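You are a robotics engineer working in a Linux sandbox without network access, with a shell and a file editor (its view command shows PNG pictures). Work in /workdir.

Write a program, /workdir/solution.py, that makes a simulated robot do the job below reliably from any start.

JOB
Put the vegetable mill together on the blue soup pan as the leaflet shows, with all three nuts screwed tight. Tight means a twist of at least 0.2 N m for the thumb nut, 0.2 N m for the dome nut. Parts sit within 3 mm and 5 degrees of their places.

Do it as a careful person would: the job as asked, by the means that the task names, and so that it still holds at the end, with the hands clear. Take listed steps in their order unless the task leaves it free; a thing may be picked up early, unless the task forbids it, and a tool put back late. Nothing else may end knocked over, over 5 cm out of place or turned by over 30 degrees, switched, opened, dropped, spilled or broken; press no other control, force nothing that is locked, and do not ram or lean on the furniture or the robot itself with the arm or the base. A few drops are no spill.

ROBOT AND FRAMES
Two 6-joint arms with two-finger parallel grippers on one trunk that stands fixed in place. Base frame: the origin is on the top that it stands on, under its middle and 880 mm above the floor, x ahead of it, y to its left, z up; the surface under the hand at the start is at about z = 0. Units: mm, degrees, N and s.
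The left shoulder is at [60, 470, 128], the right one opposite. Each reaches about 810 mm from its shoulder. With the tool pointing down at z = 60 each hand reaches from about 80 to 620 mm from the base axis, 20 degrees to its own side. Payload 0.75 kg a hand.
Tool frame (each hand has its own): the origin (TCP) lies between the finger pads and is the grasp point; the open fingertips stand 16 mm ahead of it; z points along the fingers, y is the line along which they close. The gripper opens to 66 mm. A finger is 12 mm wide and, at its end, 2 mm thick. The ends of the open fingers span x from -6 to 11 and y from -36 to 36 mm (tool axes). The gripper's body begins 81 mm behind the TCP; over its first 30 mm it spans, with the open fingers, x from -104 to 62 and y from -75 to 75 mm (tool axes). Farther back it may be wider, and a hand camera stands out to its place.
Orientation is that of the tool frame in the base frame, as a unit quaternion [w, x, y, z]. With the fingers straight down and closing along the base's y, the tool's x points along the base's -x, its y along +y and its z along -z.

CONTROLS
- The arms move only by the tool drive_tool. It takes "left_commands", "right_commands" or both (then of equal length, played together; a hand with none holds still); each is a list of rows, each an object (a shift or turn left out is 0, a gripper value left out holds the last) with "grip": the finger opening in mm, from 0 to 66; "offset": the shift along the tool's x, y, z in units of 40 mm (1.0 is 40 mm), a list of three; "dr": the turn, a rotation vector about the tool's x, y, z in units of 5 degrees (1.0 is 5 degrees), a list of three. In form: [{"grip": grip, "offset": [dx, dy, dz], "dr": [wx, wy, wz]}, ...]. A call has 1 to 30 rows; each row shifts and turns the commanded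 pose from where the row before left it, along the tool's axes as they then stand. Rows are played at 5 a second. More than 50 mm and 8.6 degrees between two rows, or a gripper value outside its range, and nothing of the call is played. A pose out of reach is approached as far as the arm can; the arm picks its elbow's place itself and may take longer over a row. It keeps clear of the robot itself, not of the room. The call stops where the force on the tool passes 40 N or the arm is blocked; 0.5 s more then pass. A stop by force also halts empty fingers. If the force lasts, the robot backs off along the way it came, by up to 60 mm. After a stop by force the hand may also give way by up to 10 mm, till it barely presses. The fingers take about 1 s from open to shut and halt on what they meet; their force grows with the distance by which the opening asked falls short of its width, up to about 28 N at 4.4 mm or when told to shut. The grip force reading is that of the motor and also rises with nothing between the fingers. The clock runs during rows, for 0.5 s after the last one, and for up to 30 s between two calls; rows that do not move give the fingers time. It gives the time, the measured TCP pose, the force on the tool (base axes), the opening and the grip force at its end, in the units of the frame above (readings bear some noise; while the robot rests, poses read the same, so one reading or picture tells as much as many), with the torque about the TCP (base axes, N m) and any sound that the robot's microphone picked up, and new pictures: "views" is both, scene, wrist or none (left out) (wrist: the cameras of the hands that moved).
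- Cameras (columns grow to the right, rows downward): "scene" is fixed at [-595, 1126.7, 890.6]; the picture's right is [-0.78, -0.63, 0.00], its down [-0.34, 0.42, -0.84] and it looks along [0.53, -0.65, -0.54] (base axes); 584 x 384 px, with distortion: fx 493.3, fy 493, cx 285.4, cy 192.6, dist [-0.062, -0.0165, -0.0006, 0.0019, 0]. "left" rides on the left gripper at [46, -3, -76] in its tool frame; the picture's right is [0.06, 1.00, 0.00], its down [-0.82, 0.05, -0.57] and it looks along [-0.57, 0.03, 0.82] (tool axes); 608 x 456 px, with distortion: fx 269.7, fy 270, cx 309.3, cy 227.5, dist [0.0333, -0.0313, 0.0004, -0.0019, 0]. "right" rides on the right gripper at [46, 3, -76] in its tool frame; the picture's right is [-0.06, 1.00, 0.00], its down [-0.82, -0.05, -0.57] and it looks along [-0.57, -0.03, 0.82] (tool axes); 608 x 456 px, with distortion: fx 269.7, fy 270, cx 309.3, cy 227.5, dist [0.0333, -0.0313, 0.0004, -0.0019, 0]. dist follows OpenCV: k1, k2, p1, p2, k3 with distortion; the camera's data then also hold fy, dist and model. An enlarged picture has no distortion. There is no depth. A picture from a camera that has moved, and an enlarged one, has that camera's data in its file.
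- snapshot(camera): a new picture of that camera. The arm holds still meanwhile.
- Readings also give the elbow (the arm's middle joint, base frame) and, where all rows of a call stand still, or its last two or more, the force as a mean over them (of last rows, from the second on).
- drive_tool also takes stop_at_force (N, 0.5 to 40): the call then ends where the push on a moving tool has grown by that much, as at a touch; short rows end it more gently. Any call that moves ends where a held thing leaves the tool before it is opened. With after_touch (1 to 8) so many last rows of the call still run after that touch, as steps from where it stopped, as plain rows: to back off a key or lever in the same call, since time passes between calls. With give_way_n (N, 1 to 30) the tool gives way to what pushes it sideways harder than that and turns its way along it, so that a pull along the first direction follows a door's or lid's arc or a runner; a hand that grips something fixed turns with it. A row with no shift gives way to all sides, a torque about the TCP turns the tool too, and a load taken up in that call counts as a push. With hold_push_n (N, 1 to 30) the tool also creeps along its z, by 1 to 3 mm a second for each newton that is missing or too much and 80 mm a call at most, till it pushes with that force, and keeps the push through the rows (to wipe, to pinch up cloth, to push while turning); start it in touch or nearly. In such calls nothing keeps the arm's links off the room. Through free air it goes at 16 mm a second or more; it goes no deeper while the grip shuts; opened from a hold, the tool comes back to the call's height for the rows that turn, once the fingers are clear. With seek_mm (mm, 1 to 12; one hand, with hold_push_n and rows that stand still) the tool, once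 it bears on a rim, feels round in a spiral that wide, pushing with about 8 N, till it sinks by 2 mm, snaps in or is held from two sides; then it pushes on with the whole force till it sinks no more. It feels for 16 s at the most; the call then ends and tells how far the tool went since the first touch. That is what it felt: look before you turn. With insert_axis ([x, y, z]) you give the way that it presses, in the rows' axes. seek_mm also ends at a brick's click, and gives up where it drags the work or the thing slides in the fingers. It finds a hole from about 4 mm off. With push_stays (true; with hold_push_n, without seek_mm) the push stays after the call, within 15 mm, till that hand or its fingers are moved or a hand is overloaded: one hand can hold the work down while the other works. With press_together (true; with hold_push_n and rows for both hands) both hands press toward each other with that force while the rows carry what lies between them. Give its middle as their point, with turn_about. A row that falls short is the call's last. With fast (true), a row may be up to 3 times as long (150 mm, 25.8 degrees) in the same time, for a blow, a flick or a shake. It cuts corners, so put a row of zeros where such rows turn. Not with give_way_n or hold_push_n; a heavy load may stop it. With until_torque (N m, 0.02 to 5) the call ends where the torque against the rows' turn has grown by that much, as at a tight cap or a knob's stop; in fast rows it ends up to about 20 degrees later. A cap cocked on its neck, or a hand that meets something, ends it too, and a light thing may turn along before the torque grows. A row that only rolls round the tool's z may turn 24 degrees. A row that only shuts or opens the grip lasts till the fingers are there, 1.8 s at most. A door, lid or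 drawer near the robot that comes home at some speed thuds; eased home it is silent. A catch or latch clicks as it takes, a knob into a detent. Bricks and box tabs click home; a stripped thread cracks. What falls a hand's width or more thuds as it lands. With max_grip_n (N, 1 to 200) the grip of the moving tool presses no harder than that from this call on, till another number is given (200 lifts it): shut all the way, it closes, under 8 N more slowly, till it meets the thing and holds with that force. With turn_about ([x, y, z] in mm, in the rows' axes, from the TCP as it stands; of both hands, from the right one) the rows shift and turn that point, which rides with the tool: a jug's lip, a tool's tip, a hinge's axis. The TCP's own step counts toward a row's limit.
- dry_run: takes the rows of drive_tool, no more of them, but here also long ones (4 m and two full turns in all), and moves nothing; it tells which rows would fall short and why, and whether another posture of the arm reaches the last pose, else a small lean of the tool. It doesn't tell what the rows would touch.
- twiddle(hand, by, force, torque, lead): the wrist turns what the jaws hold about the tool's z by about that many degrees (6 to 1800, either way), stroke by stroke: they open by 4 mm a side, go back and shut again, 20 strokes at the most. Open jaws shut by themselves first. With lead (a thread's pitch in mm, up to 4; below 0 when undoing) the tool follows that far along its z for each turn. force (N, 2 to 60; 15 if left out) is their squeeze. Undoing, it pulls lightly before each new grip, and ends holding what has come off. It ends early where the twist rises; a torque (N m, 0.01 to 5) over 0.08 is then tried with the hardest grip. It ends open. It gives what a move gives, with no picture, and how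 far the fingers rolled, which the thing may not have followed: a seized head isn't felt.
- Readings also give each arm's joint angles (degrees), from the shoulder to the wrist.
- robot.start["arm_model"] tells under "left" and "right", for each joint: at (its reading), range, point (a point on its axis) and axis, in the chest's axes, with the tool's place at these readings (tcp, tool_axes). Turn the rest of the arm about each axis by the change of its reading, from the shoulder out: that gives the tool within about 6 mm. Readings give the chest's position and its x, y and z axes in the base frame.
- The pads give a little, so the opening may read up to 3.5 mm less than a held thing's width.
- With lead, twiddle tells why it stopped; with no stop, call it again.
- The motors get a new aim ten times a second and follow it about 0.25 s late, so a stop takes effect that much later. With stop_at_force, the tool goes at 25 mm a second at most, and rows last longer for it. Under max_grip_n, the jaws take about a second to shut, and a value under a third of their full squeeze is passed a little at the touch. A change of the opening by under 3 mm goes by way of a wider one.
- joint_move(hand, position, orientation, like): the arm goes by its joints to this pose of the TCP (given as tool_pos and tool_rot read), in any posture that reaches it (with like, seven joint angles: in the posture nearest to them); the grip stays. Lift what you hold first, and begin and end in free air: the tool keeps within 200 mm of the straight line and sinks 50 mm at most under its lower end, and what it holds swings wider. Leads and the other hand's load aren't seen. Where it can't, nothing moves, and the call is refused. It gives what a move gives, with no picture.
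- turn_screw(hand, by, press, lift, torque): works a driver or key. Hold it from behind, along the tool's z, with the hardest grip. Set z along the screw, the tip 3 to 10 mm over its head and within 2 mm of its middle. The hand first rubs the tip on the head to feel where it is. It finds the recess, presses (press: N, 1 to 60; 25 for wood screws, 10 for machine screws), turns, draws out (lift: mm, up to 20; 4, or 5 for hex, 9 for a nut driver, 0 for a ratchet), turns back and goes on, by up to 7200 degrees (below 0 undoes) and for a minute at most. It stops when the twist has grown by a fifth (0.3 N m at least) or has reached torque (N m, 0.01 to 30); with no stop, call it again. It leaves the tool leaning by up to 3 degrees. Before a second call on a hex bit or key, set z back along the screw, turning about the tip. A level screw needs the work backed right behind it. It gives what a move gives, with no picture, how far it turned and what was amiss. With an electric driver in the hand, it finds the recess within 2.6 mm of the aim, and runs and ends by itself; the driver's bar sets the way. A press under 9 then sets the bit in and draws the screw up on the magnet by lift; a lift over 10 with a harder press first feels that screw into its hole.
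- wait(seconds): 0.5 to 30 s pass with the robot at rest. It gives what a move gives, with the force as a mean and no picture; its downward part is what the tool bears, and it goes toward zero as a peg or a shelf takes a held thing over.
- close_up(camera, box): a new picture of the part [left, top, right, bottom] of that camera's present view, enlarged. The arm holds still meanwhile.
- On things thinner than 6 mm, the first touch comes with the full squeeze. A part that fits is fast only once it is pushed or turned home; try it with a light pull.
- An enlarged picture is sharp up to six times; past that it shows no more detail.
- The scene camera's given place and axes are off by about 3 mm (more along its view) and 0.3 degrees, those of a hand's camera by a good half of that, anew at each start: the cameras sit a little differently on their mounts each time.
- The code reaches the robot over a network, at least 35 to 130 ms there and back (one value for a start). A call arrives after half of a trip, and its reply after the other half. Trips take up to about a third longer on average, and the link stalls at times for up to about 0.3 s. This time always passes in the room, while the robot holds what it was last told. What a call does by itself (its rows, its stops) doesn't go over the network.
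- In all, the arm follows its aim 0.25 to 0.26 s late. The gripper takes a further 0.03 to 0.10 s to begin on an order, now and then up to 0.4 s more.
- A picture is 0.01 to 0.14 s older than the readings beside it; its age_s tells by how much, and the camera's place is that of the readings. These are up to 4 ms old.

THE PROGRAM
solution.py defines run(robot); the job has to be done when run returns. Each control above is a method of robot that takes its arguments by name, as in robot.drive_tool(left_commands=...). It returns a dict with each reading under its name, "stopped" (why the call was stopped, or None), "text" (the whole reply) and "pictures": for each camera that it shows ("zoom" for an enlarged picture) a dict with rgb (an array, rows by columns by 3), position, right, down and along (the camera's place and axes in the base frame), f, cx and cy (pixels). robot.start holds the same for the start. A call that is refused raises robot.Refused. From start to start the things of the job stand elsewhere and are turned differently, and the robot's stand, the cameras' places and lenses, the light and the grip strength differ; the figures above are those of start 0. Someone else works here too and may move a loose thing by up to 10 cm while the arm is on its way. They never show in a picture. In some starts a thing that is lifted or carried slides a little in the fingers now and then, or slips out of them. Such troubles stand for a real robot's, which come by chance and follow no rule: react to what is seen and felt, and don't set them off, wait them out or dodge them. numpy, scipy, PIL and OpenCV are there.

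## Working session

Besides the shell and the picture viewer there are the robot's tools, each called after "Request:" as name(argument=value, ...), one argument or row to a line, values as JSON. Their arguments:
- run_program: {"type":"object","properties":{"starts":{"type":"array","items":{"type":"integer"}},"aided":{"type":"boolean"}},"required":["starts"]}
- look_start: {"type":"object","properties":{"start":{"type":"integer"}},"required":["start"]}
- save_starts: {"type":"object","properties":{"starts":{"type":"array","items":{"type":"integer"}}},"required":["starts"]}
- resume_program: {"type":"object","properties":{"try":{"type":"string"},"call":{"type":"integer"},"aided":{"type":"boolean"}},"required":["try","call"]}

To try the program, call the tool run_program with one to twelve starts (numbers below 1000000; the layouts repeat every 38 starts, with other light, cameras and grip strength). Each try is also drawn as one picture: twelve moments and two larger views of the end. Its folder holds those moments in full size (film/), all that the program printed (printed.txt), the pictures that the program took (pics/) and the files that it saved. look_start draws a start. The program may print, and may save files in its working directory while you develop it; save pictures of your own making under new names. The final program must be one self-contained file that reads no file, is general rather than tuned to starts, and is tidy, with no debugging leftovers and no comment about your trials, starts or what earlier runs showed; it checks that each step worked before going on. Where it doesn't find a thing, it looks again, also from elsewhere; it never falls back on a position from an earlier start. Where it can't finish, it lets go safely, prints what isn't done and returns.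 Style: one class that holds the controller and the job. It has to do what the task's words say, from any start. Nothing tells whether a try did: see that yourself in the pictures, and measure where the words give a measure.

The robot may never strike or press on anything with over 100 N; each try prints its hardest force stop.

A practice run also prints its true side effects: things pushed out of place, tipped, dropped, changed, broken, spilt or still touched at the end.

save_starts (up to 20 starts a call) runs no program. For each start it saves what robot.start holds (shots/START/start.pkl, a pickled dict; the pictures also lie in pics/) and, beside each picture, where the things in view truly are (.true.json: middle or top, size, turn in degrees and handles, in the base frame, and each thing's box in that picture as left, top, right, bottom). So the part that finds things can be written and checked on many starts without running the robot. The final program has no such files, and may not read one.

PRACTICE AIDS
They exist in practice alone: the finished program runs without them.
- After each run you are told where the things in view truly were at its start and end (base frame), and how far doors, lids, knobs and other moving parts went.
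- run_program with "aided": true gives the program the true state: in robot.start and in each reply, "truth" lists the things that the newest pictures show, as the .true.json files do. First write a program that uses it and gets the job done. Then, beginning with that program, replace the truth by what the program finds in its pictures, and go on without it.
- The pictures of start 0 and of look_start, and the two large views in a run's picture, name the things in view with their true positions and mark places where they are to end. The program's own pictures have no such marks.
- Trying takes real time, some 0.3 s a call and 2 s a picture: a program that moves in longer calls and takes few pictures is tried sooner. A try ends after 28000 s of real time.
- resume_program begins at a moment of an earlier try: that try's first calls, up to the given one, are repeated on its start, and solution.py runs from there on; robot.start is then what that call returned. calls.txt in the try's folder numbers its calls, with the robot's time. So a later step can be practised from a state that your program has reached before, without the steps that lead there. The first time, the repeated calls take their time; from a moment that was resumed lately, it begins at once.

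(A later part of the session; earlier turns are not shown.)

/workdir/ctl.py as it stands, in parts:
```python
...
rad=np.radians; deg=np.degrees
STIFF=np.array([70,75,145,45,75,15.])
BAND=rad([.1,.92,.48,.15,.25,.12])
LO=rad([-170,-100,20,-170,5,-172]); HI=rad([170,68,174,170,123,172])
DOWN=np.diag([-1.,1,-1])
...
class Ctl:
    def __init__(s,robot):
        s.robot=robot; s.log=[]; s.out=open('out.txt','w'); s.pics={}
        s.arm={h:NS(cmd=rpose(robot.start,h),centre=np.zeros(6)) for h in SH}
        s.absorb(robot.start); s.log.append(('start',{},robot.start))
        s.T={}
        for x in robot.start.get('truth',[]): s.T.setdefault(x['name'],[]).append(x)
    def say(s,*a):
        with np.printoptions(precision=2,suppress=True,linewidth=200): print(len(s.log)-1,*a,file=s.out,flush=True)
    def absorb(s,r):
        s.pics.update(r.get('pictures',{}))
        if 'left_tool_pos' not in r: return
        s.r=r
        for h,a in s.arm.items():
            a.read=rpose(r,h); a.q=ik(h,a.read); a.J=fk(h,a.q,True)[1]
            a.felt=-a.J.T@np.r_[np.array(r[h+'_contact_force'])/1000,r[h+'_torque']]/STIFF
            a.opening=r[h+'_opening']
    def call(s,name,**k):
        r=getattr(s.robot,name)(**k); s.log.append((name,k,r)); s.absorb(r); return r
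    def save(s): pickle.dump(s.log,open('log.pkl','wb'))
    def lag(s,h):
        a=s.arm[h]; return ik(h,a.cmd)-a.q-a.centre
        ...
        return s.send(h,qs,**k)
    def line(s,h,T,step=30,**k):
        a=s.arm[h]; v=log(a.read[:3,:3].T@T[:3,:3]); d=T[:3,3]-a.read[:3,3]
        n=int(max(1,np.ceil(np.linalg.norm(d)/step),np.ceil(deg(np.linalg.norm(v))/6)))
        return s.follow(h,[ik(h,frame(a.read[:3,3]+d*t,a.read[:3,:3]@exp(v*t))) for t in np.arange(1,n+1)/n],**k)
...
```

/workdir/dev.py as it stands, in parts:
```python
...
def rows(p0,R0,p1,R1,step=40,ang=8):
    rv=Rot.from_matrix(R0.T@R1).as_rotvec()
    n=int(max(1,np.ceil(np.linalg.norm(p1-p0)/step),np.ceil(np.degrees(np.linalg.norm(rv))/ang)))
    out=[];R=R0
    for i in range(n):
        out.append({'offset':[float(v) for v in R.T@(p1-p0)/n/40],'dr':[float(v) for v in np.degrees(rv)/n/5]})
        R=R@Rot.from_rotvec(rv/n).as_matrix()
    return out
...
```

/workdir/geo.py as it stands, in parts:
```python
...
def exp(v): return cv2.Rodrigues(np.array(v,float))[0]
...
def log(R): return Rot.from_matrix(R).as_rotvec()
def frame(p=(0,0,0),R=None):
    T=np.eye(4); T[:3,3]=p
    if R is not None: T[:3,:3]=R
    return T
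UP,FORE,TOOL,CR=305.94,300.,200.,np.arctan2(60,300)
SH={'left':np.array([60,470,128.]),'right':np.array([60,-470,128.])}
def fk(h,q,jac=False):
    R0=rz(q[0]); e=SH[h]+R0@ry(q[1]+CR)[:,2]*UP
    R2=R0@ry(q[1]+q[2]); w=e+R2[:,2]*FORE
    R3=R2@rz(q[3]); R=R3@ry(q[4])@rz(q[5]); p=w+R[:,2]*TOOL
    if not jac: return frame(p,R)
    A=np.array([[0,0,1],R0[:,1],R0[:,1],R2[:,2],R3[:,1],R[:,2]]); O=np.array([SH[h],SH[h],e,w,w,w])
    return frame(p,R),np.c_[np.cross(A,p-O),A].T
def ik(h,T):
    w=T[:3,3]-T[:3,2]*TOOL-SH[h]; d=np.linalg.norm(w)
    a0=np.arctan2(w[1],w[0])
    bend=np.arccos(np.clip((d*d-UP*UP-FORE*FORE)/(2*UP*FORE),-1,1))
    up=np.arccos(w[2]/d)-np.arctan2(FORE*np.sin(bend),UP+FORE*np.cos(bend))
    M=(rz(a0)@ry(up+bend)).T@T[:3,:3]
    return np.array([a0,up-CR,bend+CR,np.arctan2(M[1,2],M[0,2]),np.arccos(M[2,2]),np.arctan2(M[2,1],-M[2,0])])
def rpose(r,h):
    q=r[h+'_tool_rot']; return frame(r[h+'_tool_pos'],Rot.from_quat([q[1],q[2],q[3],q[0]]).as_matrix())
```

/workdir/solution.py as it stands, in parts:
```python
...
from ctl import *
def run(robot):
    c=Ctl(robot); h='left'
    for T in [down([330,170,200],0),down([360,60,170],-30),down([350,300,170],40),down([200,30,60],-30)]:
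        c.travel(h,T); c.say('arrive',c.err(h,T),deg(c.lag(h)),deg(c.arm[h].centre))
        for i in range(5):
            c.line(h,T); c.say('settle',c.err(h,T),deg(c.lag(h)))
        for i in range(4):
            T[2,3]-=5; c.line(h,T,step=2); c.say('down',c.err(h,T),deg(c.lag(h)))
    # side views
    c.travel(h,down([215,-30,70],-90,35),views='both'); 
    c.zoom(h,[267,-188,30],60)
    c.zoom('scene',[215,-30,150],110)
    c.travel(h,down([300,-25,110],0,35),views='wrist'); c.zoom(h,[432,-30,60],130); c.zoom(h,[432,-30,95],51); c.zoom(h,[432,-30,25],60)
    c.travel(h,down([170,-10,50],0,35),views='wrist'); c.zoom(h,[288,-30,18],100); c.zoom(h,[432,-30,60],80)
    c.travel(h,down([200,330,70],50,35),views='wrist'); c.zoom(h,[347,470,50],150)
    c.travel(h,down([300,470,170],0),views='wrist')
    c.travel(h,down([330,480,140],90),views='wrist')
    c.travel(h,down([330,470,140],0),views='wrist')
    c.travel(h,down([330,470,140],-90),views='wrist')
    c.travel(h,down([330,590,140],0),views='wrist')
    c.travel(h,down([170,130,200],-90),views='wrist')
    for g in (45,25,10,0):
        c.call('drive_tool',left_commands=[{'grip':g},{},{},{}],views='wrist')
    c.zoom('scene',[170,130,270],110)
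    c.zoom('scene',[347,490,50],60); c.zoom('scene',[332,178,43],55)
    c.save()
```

```bash
cd /workdir; python3 - <<'E'
import pickle,numpy as np
from ctl import *
np.set_printoptions(precision=2,suppress=True,linewidth=180)
L=pickle.load(open('runs/009_start0/log.pkl','rb')); s=pickle.load(open(f'shots/0/start.pkl','rb'))
C={h:rpose(s,h) for h in SH}; Q={h:ik(h,C[h]) for h in SH}
for n,name,k,r in L:
    if name=='joint_move': h='left'; C[h]=frame(k['position'],DOWN); qp=Q[h]
    elif name=='drive_tool':
        h='left' if 'left_commands' in k else 'right'
        for row in k[h+'_commands']: qp=ik(h,C[h]); C[h]=C[h]@frame(np.array(row['offset'])*40,exp(np.radians(row['dr'])*5))
    else: continue
    if 24<=n<=30: continue
    q=ik(h,rpose(r,h)); J=fk(h,q,True)[1]; qc=ik(h,C[h]); Q[h]=qc
    felt=-J.T@np.r_[np.array(r[h+'_contact_force'])/1000,r[h+'_torque']]/STIFF
    print(n,h[0],'q',deg(q[[1,2,4]]).round(),'last',deg(qc-qp)[[0,1,2,4]].round(1),'cmd-q',deg(qc-q),'felt',deg(felt))
E
```

```text
1 l q [ 2. 83. 96.] last [ 1.6 -5.3  2.1  2.7] cmd-q [ 0.2  -1.91 -0.06  0.    0.59  0.2 ] felt [0.33 0.16 1.03 0.33 1.47 0.27]
2 l q [ 3. 83. 96.] last [ 0.  -0.   0.4 -0.4] cmd-q [ 0.04 -1.99  0.28  0.11 -0.07  0.05] felt [ 0.02  0.35  1.09 -0.03  1.37  0.08]
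4 r q [ 15.  50. 116.] last [ 0.4  0.1 -7.5  7.1] cmd-q [ 0.48 -0.5  -1.88  0.04  0.82  0.38] felt [ 0.19 -1.42 -0.48  0.15  0.09  0.07]
5 r q [-24.  92. 112.] last [-7.6 -4.6  3.7  0.9] cmd-q [ 0.46 -0.09 -0.18 -0.5   0.36  0.27] felt [-0.07 -0.01  0.83 -0.17  1.03 -0.19]
6 l q [ 2. 95. 85.] last [ 0.   0.2  5.3 -5.5] cmd-q [ 0.1  -1.6  -0.17 -0.03 -0.35  0.1 ] felt [-0.08 -0.02  0.98 -0.15  1.22 -0.15]
7 l q [ 2. 95. 85.] last [0. 0. 0. 0.] cmd-q [ 0.02 -1.47 -0.45 -0.02 -0.12  0.35] felt [ 0.03 -0.22  0.1   0.05  0.19 -0.  ]
8 l q [ -4. 102.  84.] last [ 1.1 -1.1  1.2 -0.1] cmd-q [ 0.27 -2.25  0.52 -0.07 -0.33  0.6 ] felt [0.04 0.01 0.94 0.07 1.04 0.11]
9 l q [ -6. 104.  84.] last [ 1.7 -0.1  0.1 -0. ] cmd-q [ 0.32 -1.76  0.11 -0.13  0.07  0.41] felt [ 0.11 -0.16  0.54  0.15  0.81 -0.08]
10 l q [ 4. 91. 85.] last [-0.5  0.6 -0.7  0.2] cmd-q [-0.36 -0.02 -0.98  0.05  0.23 -0.33] felt [-0.16 -0.5  -1.11 -0.19 -1.19 -0.04]
11 l q [16. 75. 90.] last [-1.1  2.2 -3.2  1. ] cmd-q [-0.28  0.16 -1.33 -0.02  0.36 -0.6 ] felt [-0.06 -0.9  -1.35 -0.06 -1.47  0.  ]
12 l q [14. 88. 80.] last [-0.8 -0.2  0.8 -0.6] cmd-q [-0.35 -2.31  0.05 -0.11  0.03  0.2 ] felt [ 0.06 -0.13  0.63  0.05  1.02  0.04]
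13 l q [14. 88. 81.] last [0. 0. 0. 0.] cmd-q [-0.13 -2.21  0.01 -0.   -0.01  0.23] felt [-0.17 -0.54  0.25 -0.12  0.75  0.  ]
14 l q [17. 83. 81.] last [-0.9  0.7 -0.8  0.1] cmd-q [-0.22 -0.12 -0.95  0.18  0.16 -0.37] felt [-0.01 -0.64 -1.17 -0.11 -1.3  -0.11]
15 l q [26. 69. 85.] last [-1.3  3.1 -5.   1.9] cmd-q [-0.12  0.2  -1.46  0.07  0.68  0.02] felt [-0.26 -0.69 -1.22 -0.15 -1.54 -0.  ]
16 l q [26. 66. 89.] last [ 1.7  0.4 -1.   0.6] cmd-q [ 0.2  -0.5  -0.96 -0.03  0.56  0.64] felt [ 0.04 -1.27 -1.34  0.04 -1.47  0.04]
17 l q [32. 59. 90.] last [-0.3  1.3 -1.5  0.2] cmd-q [-0.21 -0.32 -0.81 -0.03  0.05 -0.42] felt [-0.22 -1.4  -1.49 -0.08 -1.87 -0.04]
18 l q [ -8. 111.  79.] last [ 1.5 -6.5  6.1  0.4] cmd-q [ 0.06 -1.54 -0.3   0.09  0.54  0.15] felt [ 0.02 -0.02  0.87  0.01  1.28  0.04]
19 l q [-9. 93. 98.] last [ 0.   0.6 -7.   6.4] cmd-q [ 0.08 -0.76 -1.68  0.12  0.98  0.21] felt [-0.15 -0.58 -0.54 -0.17 -0.19  0.  ]
20 l q [-22. 118.  85.] last [ 5.  -0.4  2.2 -1.8] cmd-q [ 0.18 -1.08 -0.18  0.04 -0.25  0.53] felt [0.15 0.14 0.89 0.26 0.78 0.11]
21 l q [-24. 120.  85.] last [ 0.5 -0.1  0.1  0. ] cmd-q [-0.12 -1.04 -0.27  0.15  0.18 -0.69] felt [ 0.22  0.2   0.83  0.29  0.79 -0.08]
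22 l q [-30. 124.  87.] last [ 2.8 -0.1  0.1  0. ] cmd-q [-0.34 -0.74 -0.3   0.13  0.18 -0.12] felt [ 0.07 -0.13  0.67  0.18  0.81  0.15]
23 l q [-16. 119.  78.] last [-1.2  1.4 -0.8 -0.6] cmd-q [-0.46  0.46 -1.35 -0.02 -0.01 -0.62] felt [-0.13 -0.36 -0.97 -0.17 -1.08  0.  ]
31 r q [ 25.  33. 121.] last [  1.9  10.9 -17.4   6.5] cmd-q [ 0.2   1.62 -2.09 -0.11  0.82  0.14] felt [ 0.26 -1.24 -1.12  0.11 -1.75  0.15]
32 r q [18. 72. 91.] last [ 0.  -0.4  6.8 -6.4] cmd-q [-0.21 -2.11  1.56  0.01 -0.94 -0.21] felt [-0.08  0.36  1.24 -0.08  1.69 -0.11]
33 r q [17. 74. 90.] last [0. 0. 0. 0.] cmd-q [-0.22 -1.3   0.1   0.11  0.15 -0.4 ] felt [-0.08  0.25  1.21 -0.05  1.67 -0.11]
34 r q [19. 74. 87.] last [-0.5  0.7 -0.1 -0.6] cmd-q [-0.53  0.96  0.06  0.11 -0.35 -0.94] felt [-0.28  0.67  0.05 -0.2  -0.39 -0.15]
35 r q [17. 84. 81.] last [ 1.2 -0.3  0.9 -0.6] cmd-q [ 0.02 -1.59  0.65  0.22 -0.33  0.27] felt [0.38 0.22 1.29 0.37 1.7  0.11]
36 r q [17. 81. 81.] last [ 2.5  0.7 -1.1  0.4] cmd-q [ 0.07  0.37  0.32  0.4  -0.43  0.01] felt [ 0.2  -0.77 -1.24  0.11 -1.36 -0.08]
37 r q [17. 81. 81.] last [0. 0. 0. 0.] cmd-q [-0.18  0.32  0.4   0.5  -0.42 -0.81] felt [-0.14  0.21 -0.3  -0.2  -0.45 -0.05]
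38 r q [  3. 102.  76.] last [ 1.5 -4.9  6.3 -1.4] cmd-q [ 0.25 -0.88  0.31  0.47 -0.22  0.39] felt [0.09 0.1  1.06 0.13 1.27 0.04]
39 r q [35. 52. 92.] last [ -1.4   8.5 -14.4   5.9] cmd-q [-0.28  0.35 -0.34  0.35  0.31  0.18] felt [-0.01 -1.48 -1.46  0.03 -1.9  -0.04]
40 r q [34. 54. 93.] last [ 0.2 -0.5  0.4  0.1] cmd-q [ 0.1  -2.34  0.97  0.3  -0.07 -0.57] felt [ 0.46  0.62  1.43  0.36  2.43 -0.01]
41 r q [30. 60. 91.] last [-4.6  0.5 -0.9  0.3] cmd-q [-0.25 -1.28 -0.72  0.02  0.4  -0.25] felt [-0.12 -0.47  0.37 -0.03  0.98 -0.08]
42 r q [30. 58. 92.] last [-0.3  0.2 -0.3  0.1] cmd-q [-0.15 -0.   -0.66 -0.1   0.06 -0.57] felt [ 0.07 -0.94 -0.87  0.08 -1.04  0.04]
43 r q [17. 92. 72.] last [ 0.9 -0.6  1.8 -1.1] cmd-q [-0.11 -1.42  0.31  0.22 -0.11  0.06] felt [-0.07  0.29  1.15  0.01  1.35 -0.  ]
44 r q [16. 93. 72.] last [0. 0. 0. 0.] cmd-q [-0.1  -1.13  0.02  0.23  0.07 -0.42] felt [-0.24  0.31  1.04 -0.16  1.2   0.  ]
45 r q [-10. 106.  83.] last [ 1.3 -6.1  2.2  3.9] cmd-q [-0.21 -0.54  0.31  0.34  0.1  -0.33] felt [-0.21  0.28  0.92 -0.21  1.11  0.19]
46 r q [-10.  88. 102.] last [ 0.   1.1 -7.5  6.5] cmd-q [-0.37  0.82 -1.4   0.34  0.44 -0.52] felt [-0.15 -0.46 -0.76 -0.1  -0.55 -0.08]
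```

```bash
cd /workdir; python3 - <<'E'
import pickle,numpy as np
from ctl import *
np.set_printoptions(precision=2,suppress=True,linewidth=180)
for run,st in (('009_start0',0),('008_start7',7),('007_start0',0)):
  L=pickle.load(open(f'runs/{run}/log.pkl','rb')); s=pickle.load(open(f'shots/{st}/start.pkl','rb'))
  C={h:rpose(s,h) for h in SH}; D={h:[] for h in SH}; bad=set()
  for n,name,k,r in L:
    if name=='joint_move': h='left'; C[h]=frame(k['position'],DOWN)
    elif name=='drive_tool':
        h='left' if 'left_commands' in k else 'right'
        for row in k[h+'_commands']: C[h]=C[h]@frame(np.array(row['offset'])*40,exp(np.radians(row['dr'])*5))
    else: continue
    if 'reach' in r['text']: bad.add(h)
    if h in bad: continue
    q=ik(h,rpose(r,h)); T,J=fk(h,q,True); qc=ik(h,C[h])
    F=np.array(r[h+'_contact_force'])/1000; M=np.array(r[h+'_torque'])
    D[h].append(np.r_[qc-q,J[:3].T@F,J[3:].T@np.cross(T[:3,2]*200,F),J[3:].T@M])
  for h in SH:
    d=np.array(D[h]).reshape(-1,4,6)
    if len(d)<10: continue
    print(run,h,len(d))
    for j in range(6):
        A=np.c_[d[:,1,j]-d[:,2,j],d[:,2,j],d[:,3,j],np.ones(len(d))]
        w=np.linalg.lstsq(A,deg(d[:,0,j]),rcond=1e-6)[0]
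        print('  ',j,'deg per Nm: Fwrist,lever,T,const',w,'sd',deg(d[:,0,j]).std().round(2),(deg(d[:,0,j])-A@w).std().round(2))
E
```

```text
009_start0 left 20
   0 deg per Nm: Fwrist,lever,T,const [ -0.76 -16.85   0.    -0.05] sd 0.23 0.2
   1 deg per Nm: Fwrist,lever,T,const [-0.91 -0.09 -0.05 -0.57] sd 0.88 0.34
   2 deg per Nm: Fwrist,lever,T,const [-0.36 -0.12 -0.28 -0.48] sd 0.61 0.32
   3 deg per Nm: Fwrist,lever,T,const [-0.   -0.16  1.62  0.02] sd 0.08 0.07
   4 deg per Nm: Fwrist,lever,T,const [ 0.    0.02 -1.59  0.12] sd 0.34 0.23
   5 deg per Nm: Fwrist,lever,T,const [-0.    0.   -5.84  0.  ] sd 0.4 0.37
009_start0 right 18
   0 deg per Nm: Fwrist,lever,T,const [-0.62 -2.51 -0.16 -0.06] sd 0.26 0.21
   1 deg per Nm: Fwrist,lever,T,const [-0.43  0.28 -0.24 -0.03] sd 1.07 0.44
   2 deg per Nm: Fwrist,lever,T,const [-0.54 -0.1  -0.63 -0.25] sd 0.91 0.69
   3 deg per Nm: Fwrist,lever,T,const [-0.   -0.15 -0.43  0.16] sd 0.24 0.24
   4 deg per Nm: Fwrist,lever,T,const [ 0.    0.05 -1.06  0.03] sd 0.44 0.39
   5 deg per Nm: Fwrist,lever,T,const [-0.   -0.   -4.49 -0.17] sd 0.4 0.38
008_start7 left 72
   0 deg per Nm: Fwrist,lever,T,const [-0.3  -1.04  0.58 -0.08] sd 0.29 0.29
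   1 deg per Nm: Fwrist,lever,T,const [-0.71  0.08 -1.62  0.18] sd 0.94 0.28
   2 deg per Nm: Fwrist,lever,T,const [-0.41 -0.12 -0.31 -0.07] sd 0.49 0.2
   3 deg per Nm: Fwrist,lever,T,const [-0.   -0.51 -2.07 -0.01] sd 0.37 0.34
   4 deg per Nm: Fwrist,lever,T,const [-0.   -0.09 -1.44  0.05] sd 0.3 0.16
   5 deg per Nm: Fwrist,lever,T,const [ 0.    0.   -2.21 -0.07] sd 0.3 0.29
008_start7 right 72
   0 deg per Nm: Fwrist,lever,T,const [-0.25 -0.16  1.23 -0.1 ] sd 0.16 0.14
   1 deg per Nm: Fwrist,lever,T,const [-0.77 -0.07 -1.    0.05] sd 0.81 0.23
   2 deg per Nm: Fwrist,lever,T,const [-0.36 -0.04 -0.87  0.06] sd 0.43 0.15
   3 deg per Nm: Fwrist,lever,T,const [ 0.   -0.35 -1.16  0.19] sd 0.33 0.32
   4 deg per Nm: Fwrist,lever,T,const [-0.   -0.07 -1.54  0.01] sd 0.29 0.19
   5 deg per Nm: Fwrist,lever,T,const [ 0.   -0.   -3.04 -0.26] sd 0.28 0.26
007_start0 right 34
   0 deg per Nm: Fwrist,lever,T,const [ -0.29 -12.13   3.03  -0.09] sd 0.19 0.14
   1 deg per Nm: Fwrist,lever,T,const [-0.48  0.44  3.29 -0.37] sd 1.16 0.43
   2 deg per Nm: Fwrist,lever,T,const [-0.99 -0.23 -2.88  0.49] sd 1.04 0.58
   3 deg per Nm: Fwrist,lever,T,const [ 0.    0.08 -0.72  0.17] sd 0.05 0.04
   4 deg per Nm: Fwrist,lever,T,const [-0.    0.07 -1.28 -0.33] sd 0.47 0.31
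   5 deg per Nm: Fwrist,lever,T,const [-0.   -0.   -3.76  0.16] sd 0.18 0.17
```

```bash
cd /workdir; python3 - <<'E'
s=open('ctl.py').read()
a=s.index("    def lag(s,h):"); b=s.index("    def line(s,h,T")
s=s[:a]+'''    def sync(s,h):
        a=s.arm[h]; q=Rot.from_matrix(a.cmd[:3,:3]).as_quat()
        s.call('joint_move',hand=h,position=a.cmd[:3,3].tolist(),orientation=[float(q[3]),*map(float,q[:3])]); a.lag=np.clip(a.felt,-BAND,BAND)
    def send(s,h,qs,grip=None,**k):
        a=s.arm[h]; rows=[]; q0=a.q; c0=last=ik(h,a.cmd); lag=a.lag; sag=c0-q0-lag
        for q in qs:
            q=np.clip(q,LO,HI); d=np.linalg.inv(a.cmd)@fk(h,q)
            n=int(np.ceil(max(1e-6,np.linalg.norm(d[:3,3])/44,deg(np.linalg.norm(log(d[:3,:3])))/7.5)))
            for t in np.arange(1,n+1)/n:
                T=fk(h,last+(q-last)*t); d=np.linalg.inv(a.cmd)@T; a.cmd=T
                rows.append({'offset':(d[:3,3]/40).tolist(),'dr':(deg(log(d[:3,:3]))/5).tolist()})
            lag=np.clip(lag+q-last,-BAND,BAND); last=q
        if grip is not None: rows[0]['grip']=grip
        for i in range(0,len(rows),30):
            r=s.call('drive_tool',**{h+'_commands':rows[i:i+30]},**(k if i+30>=len(rows) else {}))
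            if r['stopped'] or 'out of reach' in r['text']:
                s.say('STOP',r['stopped'],[l for l in r['text'].split('\\n') if 'reach' in l])
                a.lag=np.clip(a.felt,-BAND,BAND); a.cmd=fk(h,a.q+sag+a.lag); return r
        moved=np.abs(a.q-q0)>rad(.3)
        a.lag=np.where(moved,lag,np.clip(a.lag+last-c0-(a.q-q0),-BAND,BAND))
        return r
    def follow(s,h,path,**k):
        a=s.arm[h]; lag=a.lag; qs=[]; anchor=a.q.copy(); sag=ik(h,a.cmd)-a.q-lag
        for n in path:
            d=n-anchor; go=np.abs(d)>rad(.04)
            lag=np.where(go,np.sign(d)*np.maximum(lag*np.sign(d),.85*BAND),lag)
            anchor=np.where(go,n,anchor)
            qs.append(anchor+sag+lag)
        return s.send(h,qs,**k)
'''+s[b:]
s=s.replace("centre=np.zeros(6)","lag=np.zeros(6)")
s=s.replace("a.felt=-a.J.T@np.r_[np.array(r[h+'_contact_force'])/1000,r[h+'_torque']]/STIFF",
"F=np.array(r[h+'_contact_force'])/1000; a.felt=-a.J.T@np.r_[F,r[h+'_torque']-np.cross(a.read[:3,2]*TOOL,F)]/STIFF")
s=s.replace("STIFF=np.array([70,75,145,45,75,15.])","STIFF=np.array([75,76,145,32,38,14.])").replace("BAND=rad([.1,.92,.48,.15,.25,.12])","BAND=rad([.15,1.0,.52,.16,.28,.15])")
open('ctl.py','w').write(s)
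s=open('solution.py').read()
s=s.replace("def run(robot):\n    c=Ctl(robot); h='left'","def run(robot):\n    c=Ctl(robot)\n    try: job(c)\n    finally: c.save()\ndef job(c):\n    h='left'; c.sync(h)")
s=s.replace("deg(c.lag(h)),deg(c.arm[h].centre)","deg(ik(h,c.arm[h].cmd)-c.arm[h].q-c.arm[h].lag)").replace("deg(c.lag(h))","deg(c.arm[h].q-ik(h,T))")
open('solution.py','w').write(s)
E
```

```text
(no output)
```

Request:
run_program(
  starts=[1],
  aided=true,
)

```text
start 1: the program ran to its end; ended at 117 s after 91 calls; force stops 0; side effects: none; picture: runs/011_start1/film.png
truly, at the start (base frame, mm): enamel soup pan middle [332.0, 178.0, 43.0], turned -84.0 degrees; mill bowl middle [347.0, 508.0, 47.0], turned -170.0 degrees; sieve disc middle [288.0, -30.0, 18.0], turned 90.0 degrees; mill paddle middle [432.0, -30.0, 62.0], turned 90.0 degrees; mill spring middle [475.0, -188.0, 29.0], turned 90.0 degrees; cross bar middle [360.0, -133.0, 25.0], turned 0.0 degrees; mill crank middle [267.0, -188.0, 34.0], turned -180.0 degrees; thumb nut middle [121.0, -135.0, 8.0], turned 80.0 degrees; thumb nut middle [83.0, -202.0, 8.0], turned 25.0 degrees; dome nut middle [391.0, -188.0, 19.0], turned 41.0 degrees; mill parts board middle [360.0, -88.0, 13.0], turned -90.0 degrees; vegetable mill leaflet middle [353.0, -459.0, 133.0], turned -92.0 degrees; switch middle [552.0, -282.0, 22.0], turned to -7.0 degrees (shut -7.0, open 7.0); lid middle [669.0, -270.0, 120.0], turned to -0.0 degrees (shut 0.0, open 88.0); reamer middle [670.0, -10.0, 171.0], turned to 0.0 degrees (shut 0.0, open 90.0); switch middle [614.0, 192.0, 20.0], turned to -7.0 degrees (shut -7.0, open 7.0)
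truly, at the end (base frame, mm): enamel soup pan middle [332.0, 178.0, 43.0], turned -84.0 degrees; mill bowl middle [347.0, 508.0, 47.0], turned -170.0 degrees; sieve disc middle [288.0, -30.0, 18.0], turned 90.0 degrees; mill paddle middle [432.0, -30.0, 62.0], turned 90.0 degrees; mill spring middle [475.0, -188.0, 29.0], turned 90.0 degrees; cross bar middle [360.0, -133.0, 25.0], turned 0.0 degrees; mill crank middle [267.0, -188.0, 34.0], turned -180.0 degrees; thumb nut middle [121.0, -135.0, 8.0], turned 80.0 degrees; thumb nut middle [83.0, -202.0, 8.0], turned 25.0 degrees; dome nut middle [391.0, -188.0, 19.0], turned 41.0 degrees; mill parts board middle [360.0, -88.0, 13.0], turned -90.0 degrees; vegetable mill leaflet middle [353.0, -459.0, 133.0], turned -92.0 degrees; third upper bench drawer from the left middle [163.0, -17.0, -126.0], slid to 0.0 (shut 0.0, open 405.0); switch middle [552.0, -282.0, 22.0], turned to -7.0 degrees (shut -7.0, open 7.0); lid middle [669.0, -270.0, 120.0], turned to -0.0 degrees (shut 0.0, open 88.0); reamer middle [670.0, -10.0, 171.0], turned to 0.0 degrees (shut 0.0, open 90.0)
truly, parts that move: switch turns from -7 (shut) to 7 (open) degrees: -7 at the start, -7 to -7 on the way, -7 at the end; lid turns from 0 (shut) to 88 (open) degrees: -0 at the start, -0 to -0 on the way, -0 at the end; reamer turns from 0 (shut) to 90 (open) degrees: 0 at the start, 0 to 0 on the way, 0 at the end; switch turns from -7 (shut) to 7 (open) degrees: -7 at the start, -7 to -7 on the way, -7 at the end; switch turns from -7 (shut) to 7 (open) degrees: -7 at the start, -7 to -7 on the way, -7 at the end; third upper bench drawer from the left slides from 0 (shut) to 405 (open) mm: 0 at the start, 0 to 0 on the way, 0 at the end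; second upper bench drawer from the left slides from 0 (shut) to 405 (open) mm: 0 at the start, 0 to 0 on the way, 0 at the end; third lower bench drawer from the left slides from 0 (shut) to 405 (open) mm: -0 at the start, -0 to -0 on the way, -0 at the end
```

```bash
cd /workdir; cat $(ls -d runs/* | tail -1)/out.txt | cut -c1-170; cat > sheet.py <<'E'
import pickle,sys,glob
from PIL import Image, ImageDraw
def load(run):
    d=sorted(glob.glob(f'/workdir/runs/{run}*'))[-1]
    return pickle.load(open(d+'/log.pkl','rb'))
def sheet(ims,out,cols=3,w=608):
    h=w*3//4; S=Image.new('RGB',(w*cols,h*((len(ims)+cols-1)//cols)))
    for i,(t,a) in enumerate(ims):
        im=Image.fromarray(a); im=im.resize((w,int(w*im.height/im.width)),Image.LANCZOS) if im.width!=w else im
        ImageDraw.Draw(im).text((3,3),t,fill=(255,0,255),font_size=16); S.paste(im,((i%cols)*w,(i//cols)*h))
    S.save(out)
if __name__=='__main__':
    L=load(sys.argv[1]); a,b=int(sys.argv[2]),int(sys.argv[3]); cols=int(sys.argv[4]); w=int(sys.argv[5])
    ims=[(f'{n}{c[0]}',p['rgb']) for n,(name,k,r) in enumerate(L) for c,p in r.get('pictures',{}).items() if a<=n<=b and (len(sys.argv)<7 or c[0] in sys.argv[6])]
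    print(len(ims)); sheet(ims,'/workdir/v/s1.png',cols,w)
E
python3 sheet.py 011 1 999 5 400
```

```text
3 arrive [ 0.4   0.4   1.4   0.   -0.11 -0.11] [ 0.04 -1.16 -0.26 -0.1  -0.02  0.05]
4 settle [ 0.6   0.4  -2.4  -0.11 -0.23  0.23] [ 0.05 -0.12  0.61  0.09 -0.74 -0.18]
5 settle [-1.    0.3   1.1   0.    0.46 -0.11] [ 0.09  0.02 -0.24 -0.34  0.53  0.22]
6 settle [-0.1  -0.2   0.1   0.11  0.   -0.11] [-0.07  0.07 -0.12  0.08  0.13  0.04]
7 settle [ 0.1  -0.2  -0.9   0.11 -0.23  0.11] [-0.13  0.01  0.17  0.25 -0.24 -0.26]
8 settle [-1.    0.9   0.5   0.23  0.    0.11] [-0.1  -0.15  0.11  0.15  0.21 -0.22]
9 down [-0.1  -0.7   1.5  -0.57  0.   -0.23] [ 0.11 -0.22  0.01 -0.39 -0.22  0.37]
10 down [ 1.2   0.4   0.3  -0.11 -0.23 -0.23] [ 0.12 -0.07  0.03  0.09 -0.21  0.34]
11 down [ 0.    0.2  -0.3   0.11  0.    0.34] [-0.02  0.03  0.01  0.08  0.04 -0.37]
12 down [-0.1   0.    0.3   0.46  0.34  0.11] [-0.04  0.36 -0.55  0.05  0.76 -0.16]
14 arrive [ 0.8  -1.6  -2.8  -0.05  0.25 -0.27] [-0.06 -1.55 -0.73 -0.09  0.3  -0.26]
15 settle [-0.5   1.4  -1.1   0.53  0.21  0.2 ] [-0.01  0.12  0.01  0.14  0.43 -0.2 ]
16 settle [-0.3  -1.1   1.8  -0.5  -0.1  -0.13] [-0.02 -0.22  0.03 -0.21 -0.27  0.1 ]
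17 settle [-1.1   0.9   0.3   0.19 -0.17 -0.13] [-0.14 -0.32  0.48  0.25 -0.11  0.  ]
18 settle [-0.2  -1.7   2.8  -0.39 -0.13  0.09] [-0.08  0.02 -0.56 -0.12  0.15 -0.18]
19 settle [ 0.4  -0.5  -1.1  -0.22  0.06  0.09] [ 0.07  0.02  0.18 -0.18 -0.34 -0.03]
20 down [-0.1   0.3   2.3   0.33 -0.09  0.09] [-0.09  0.15 -0.69  0.27  0.76 -0.17]
21 down [-0.3  -1.    0.5  -0.14 -0.08  0.09] [-0.09  0.02 -0.13 -0.02 -0.05 -0.18]
22 down [-0.7   0.9  -3.6   0.2   0.3   0.09] [ 0.05  0.01  0.67 -0.13 -0.34 -0.05]
23 down [ 0.3  -0.1   1.   -0.11  0.03 -0.27] [ 0.06  0.   -0.19 -0.09  0.12  0.33]
26 arrive [-0.5   0.6  -1.4   0.07  0.15  0.24] [ 0.07 -0.76 -0.71 -0.19  0.28  0.3 ]
27 settle [-1.4  -0.3  -0.2   0.06  0.51 -0.01] [-0.04  0.11 -0.09 -0.21  0.44  0.01]
28 settle [ 1.2  -0.2   1.2  -0.35 -0.37 -0.23] [ 0.14 -0.16 -0.05 -0.12 -0.29  0.4 ]
29 settle [ 0.2   1.3  -0.4   0.04 -0.11  0.24] [ 0.16 -0.12  0.22  0.09 -0.17 -0.1 ]
30 settle [-1.    1.   -1.9   0.35  0.37 -0.01] [-0.01  0.14  0.21  0.12  0.15 -0.02]
31 settle [ 0.2  -1.7   1.4  -0.4   0.1  -0.27] [ 0.    0.06 -0.34 -0.4   0.16  0.35]
32 down [ 1.1   0.5  -0.7   0.23 -0.28  0.24] [-0.03  0.07  0.05  0.35 -0.26 -0.35]
33 down [-0.3  -0.6  -0.5   0.14  0.29 -0.12] [-0.1   0.24 -0.17 -0.03  0.26  0.03]
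34 down [-0.7  -0.7  -0.5  -0.04  0.11 -0.12] [-0.11  0.02  0.07 -0.09 -0.02  0.03]
35 down [ 0.4   0.    0.3   0.    0.   -0.12] [ 0.03  0.05 -0.11  0.    0.07  0.16]
38 arrive [-2.2  -2.3   3.   -0.03 -0.11 -0.49] [ 0.29 -0.99 -0.48 -0.1  -0.16  0.16]
39 settle [ 0.2  -0.7  -1.8  -0.25 -0.05  0.2 ] [ 0.01  0.1   0.2  -0.03 -0.56 -0.18]
40 settle [0.8  0.2  0.7  0.14 0.08 0.2 ] [ 0.12  0.06 -0.24 -0.04  0.34 -0.07]
41 settle [ 0.3  -0.2  -0.4   0.06  0.22 -0.13] [ 0.11  0.16 -0.18 -0.21  0.15  0.32]
42 settle [ 0.5   0.3  -0.7   0.03  0.11  0.2 ] [ 0.11  0.07  0.04 -0.1  -0.04 -0.05]
43 settle [ 0.4  -0.3  -1.3  -0.06 -0.22 -0.02] [-0.05  0.09  0.12  0.21 -0.33 -0.11]
44 down [ 0.2  -1.1   0.3  -0.28 -0.16 -0.02] [-0.05 -0.02 -0.03  0.08 -0.27 -0.06]
45 down [ 0.2   0.8   0.1  -0.16  0.28 -0.13] [ 0.19 -0.17  0.27 -0.35 -0.17  0.46]
46 down [ 1.2   0.5   0.9   0.08 -0.14  0.45] [ 0.09 -0.07 -0.07  0.17  0.18 -0.43]
47 down [-0.3  -0.2  -0.8   0.06  0.22  0.09] [ 0.04  0.16 -0.1  -0.21  0.07  0.04]
26
```

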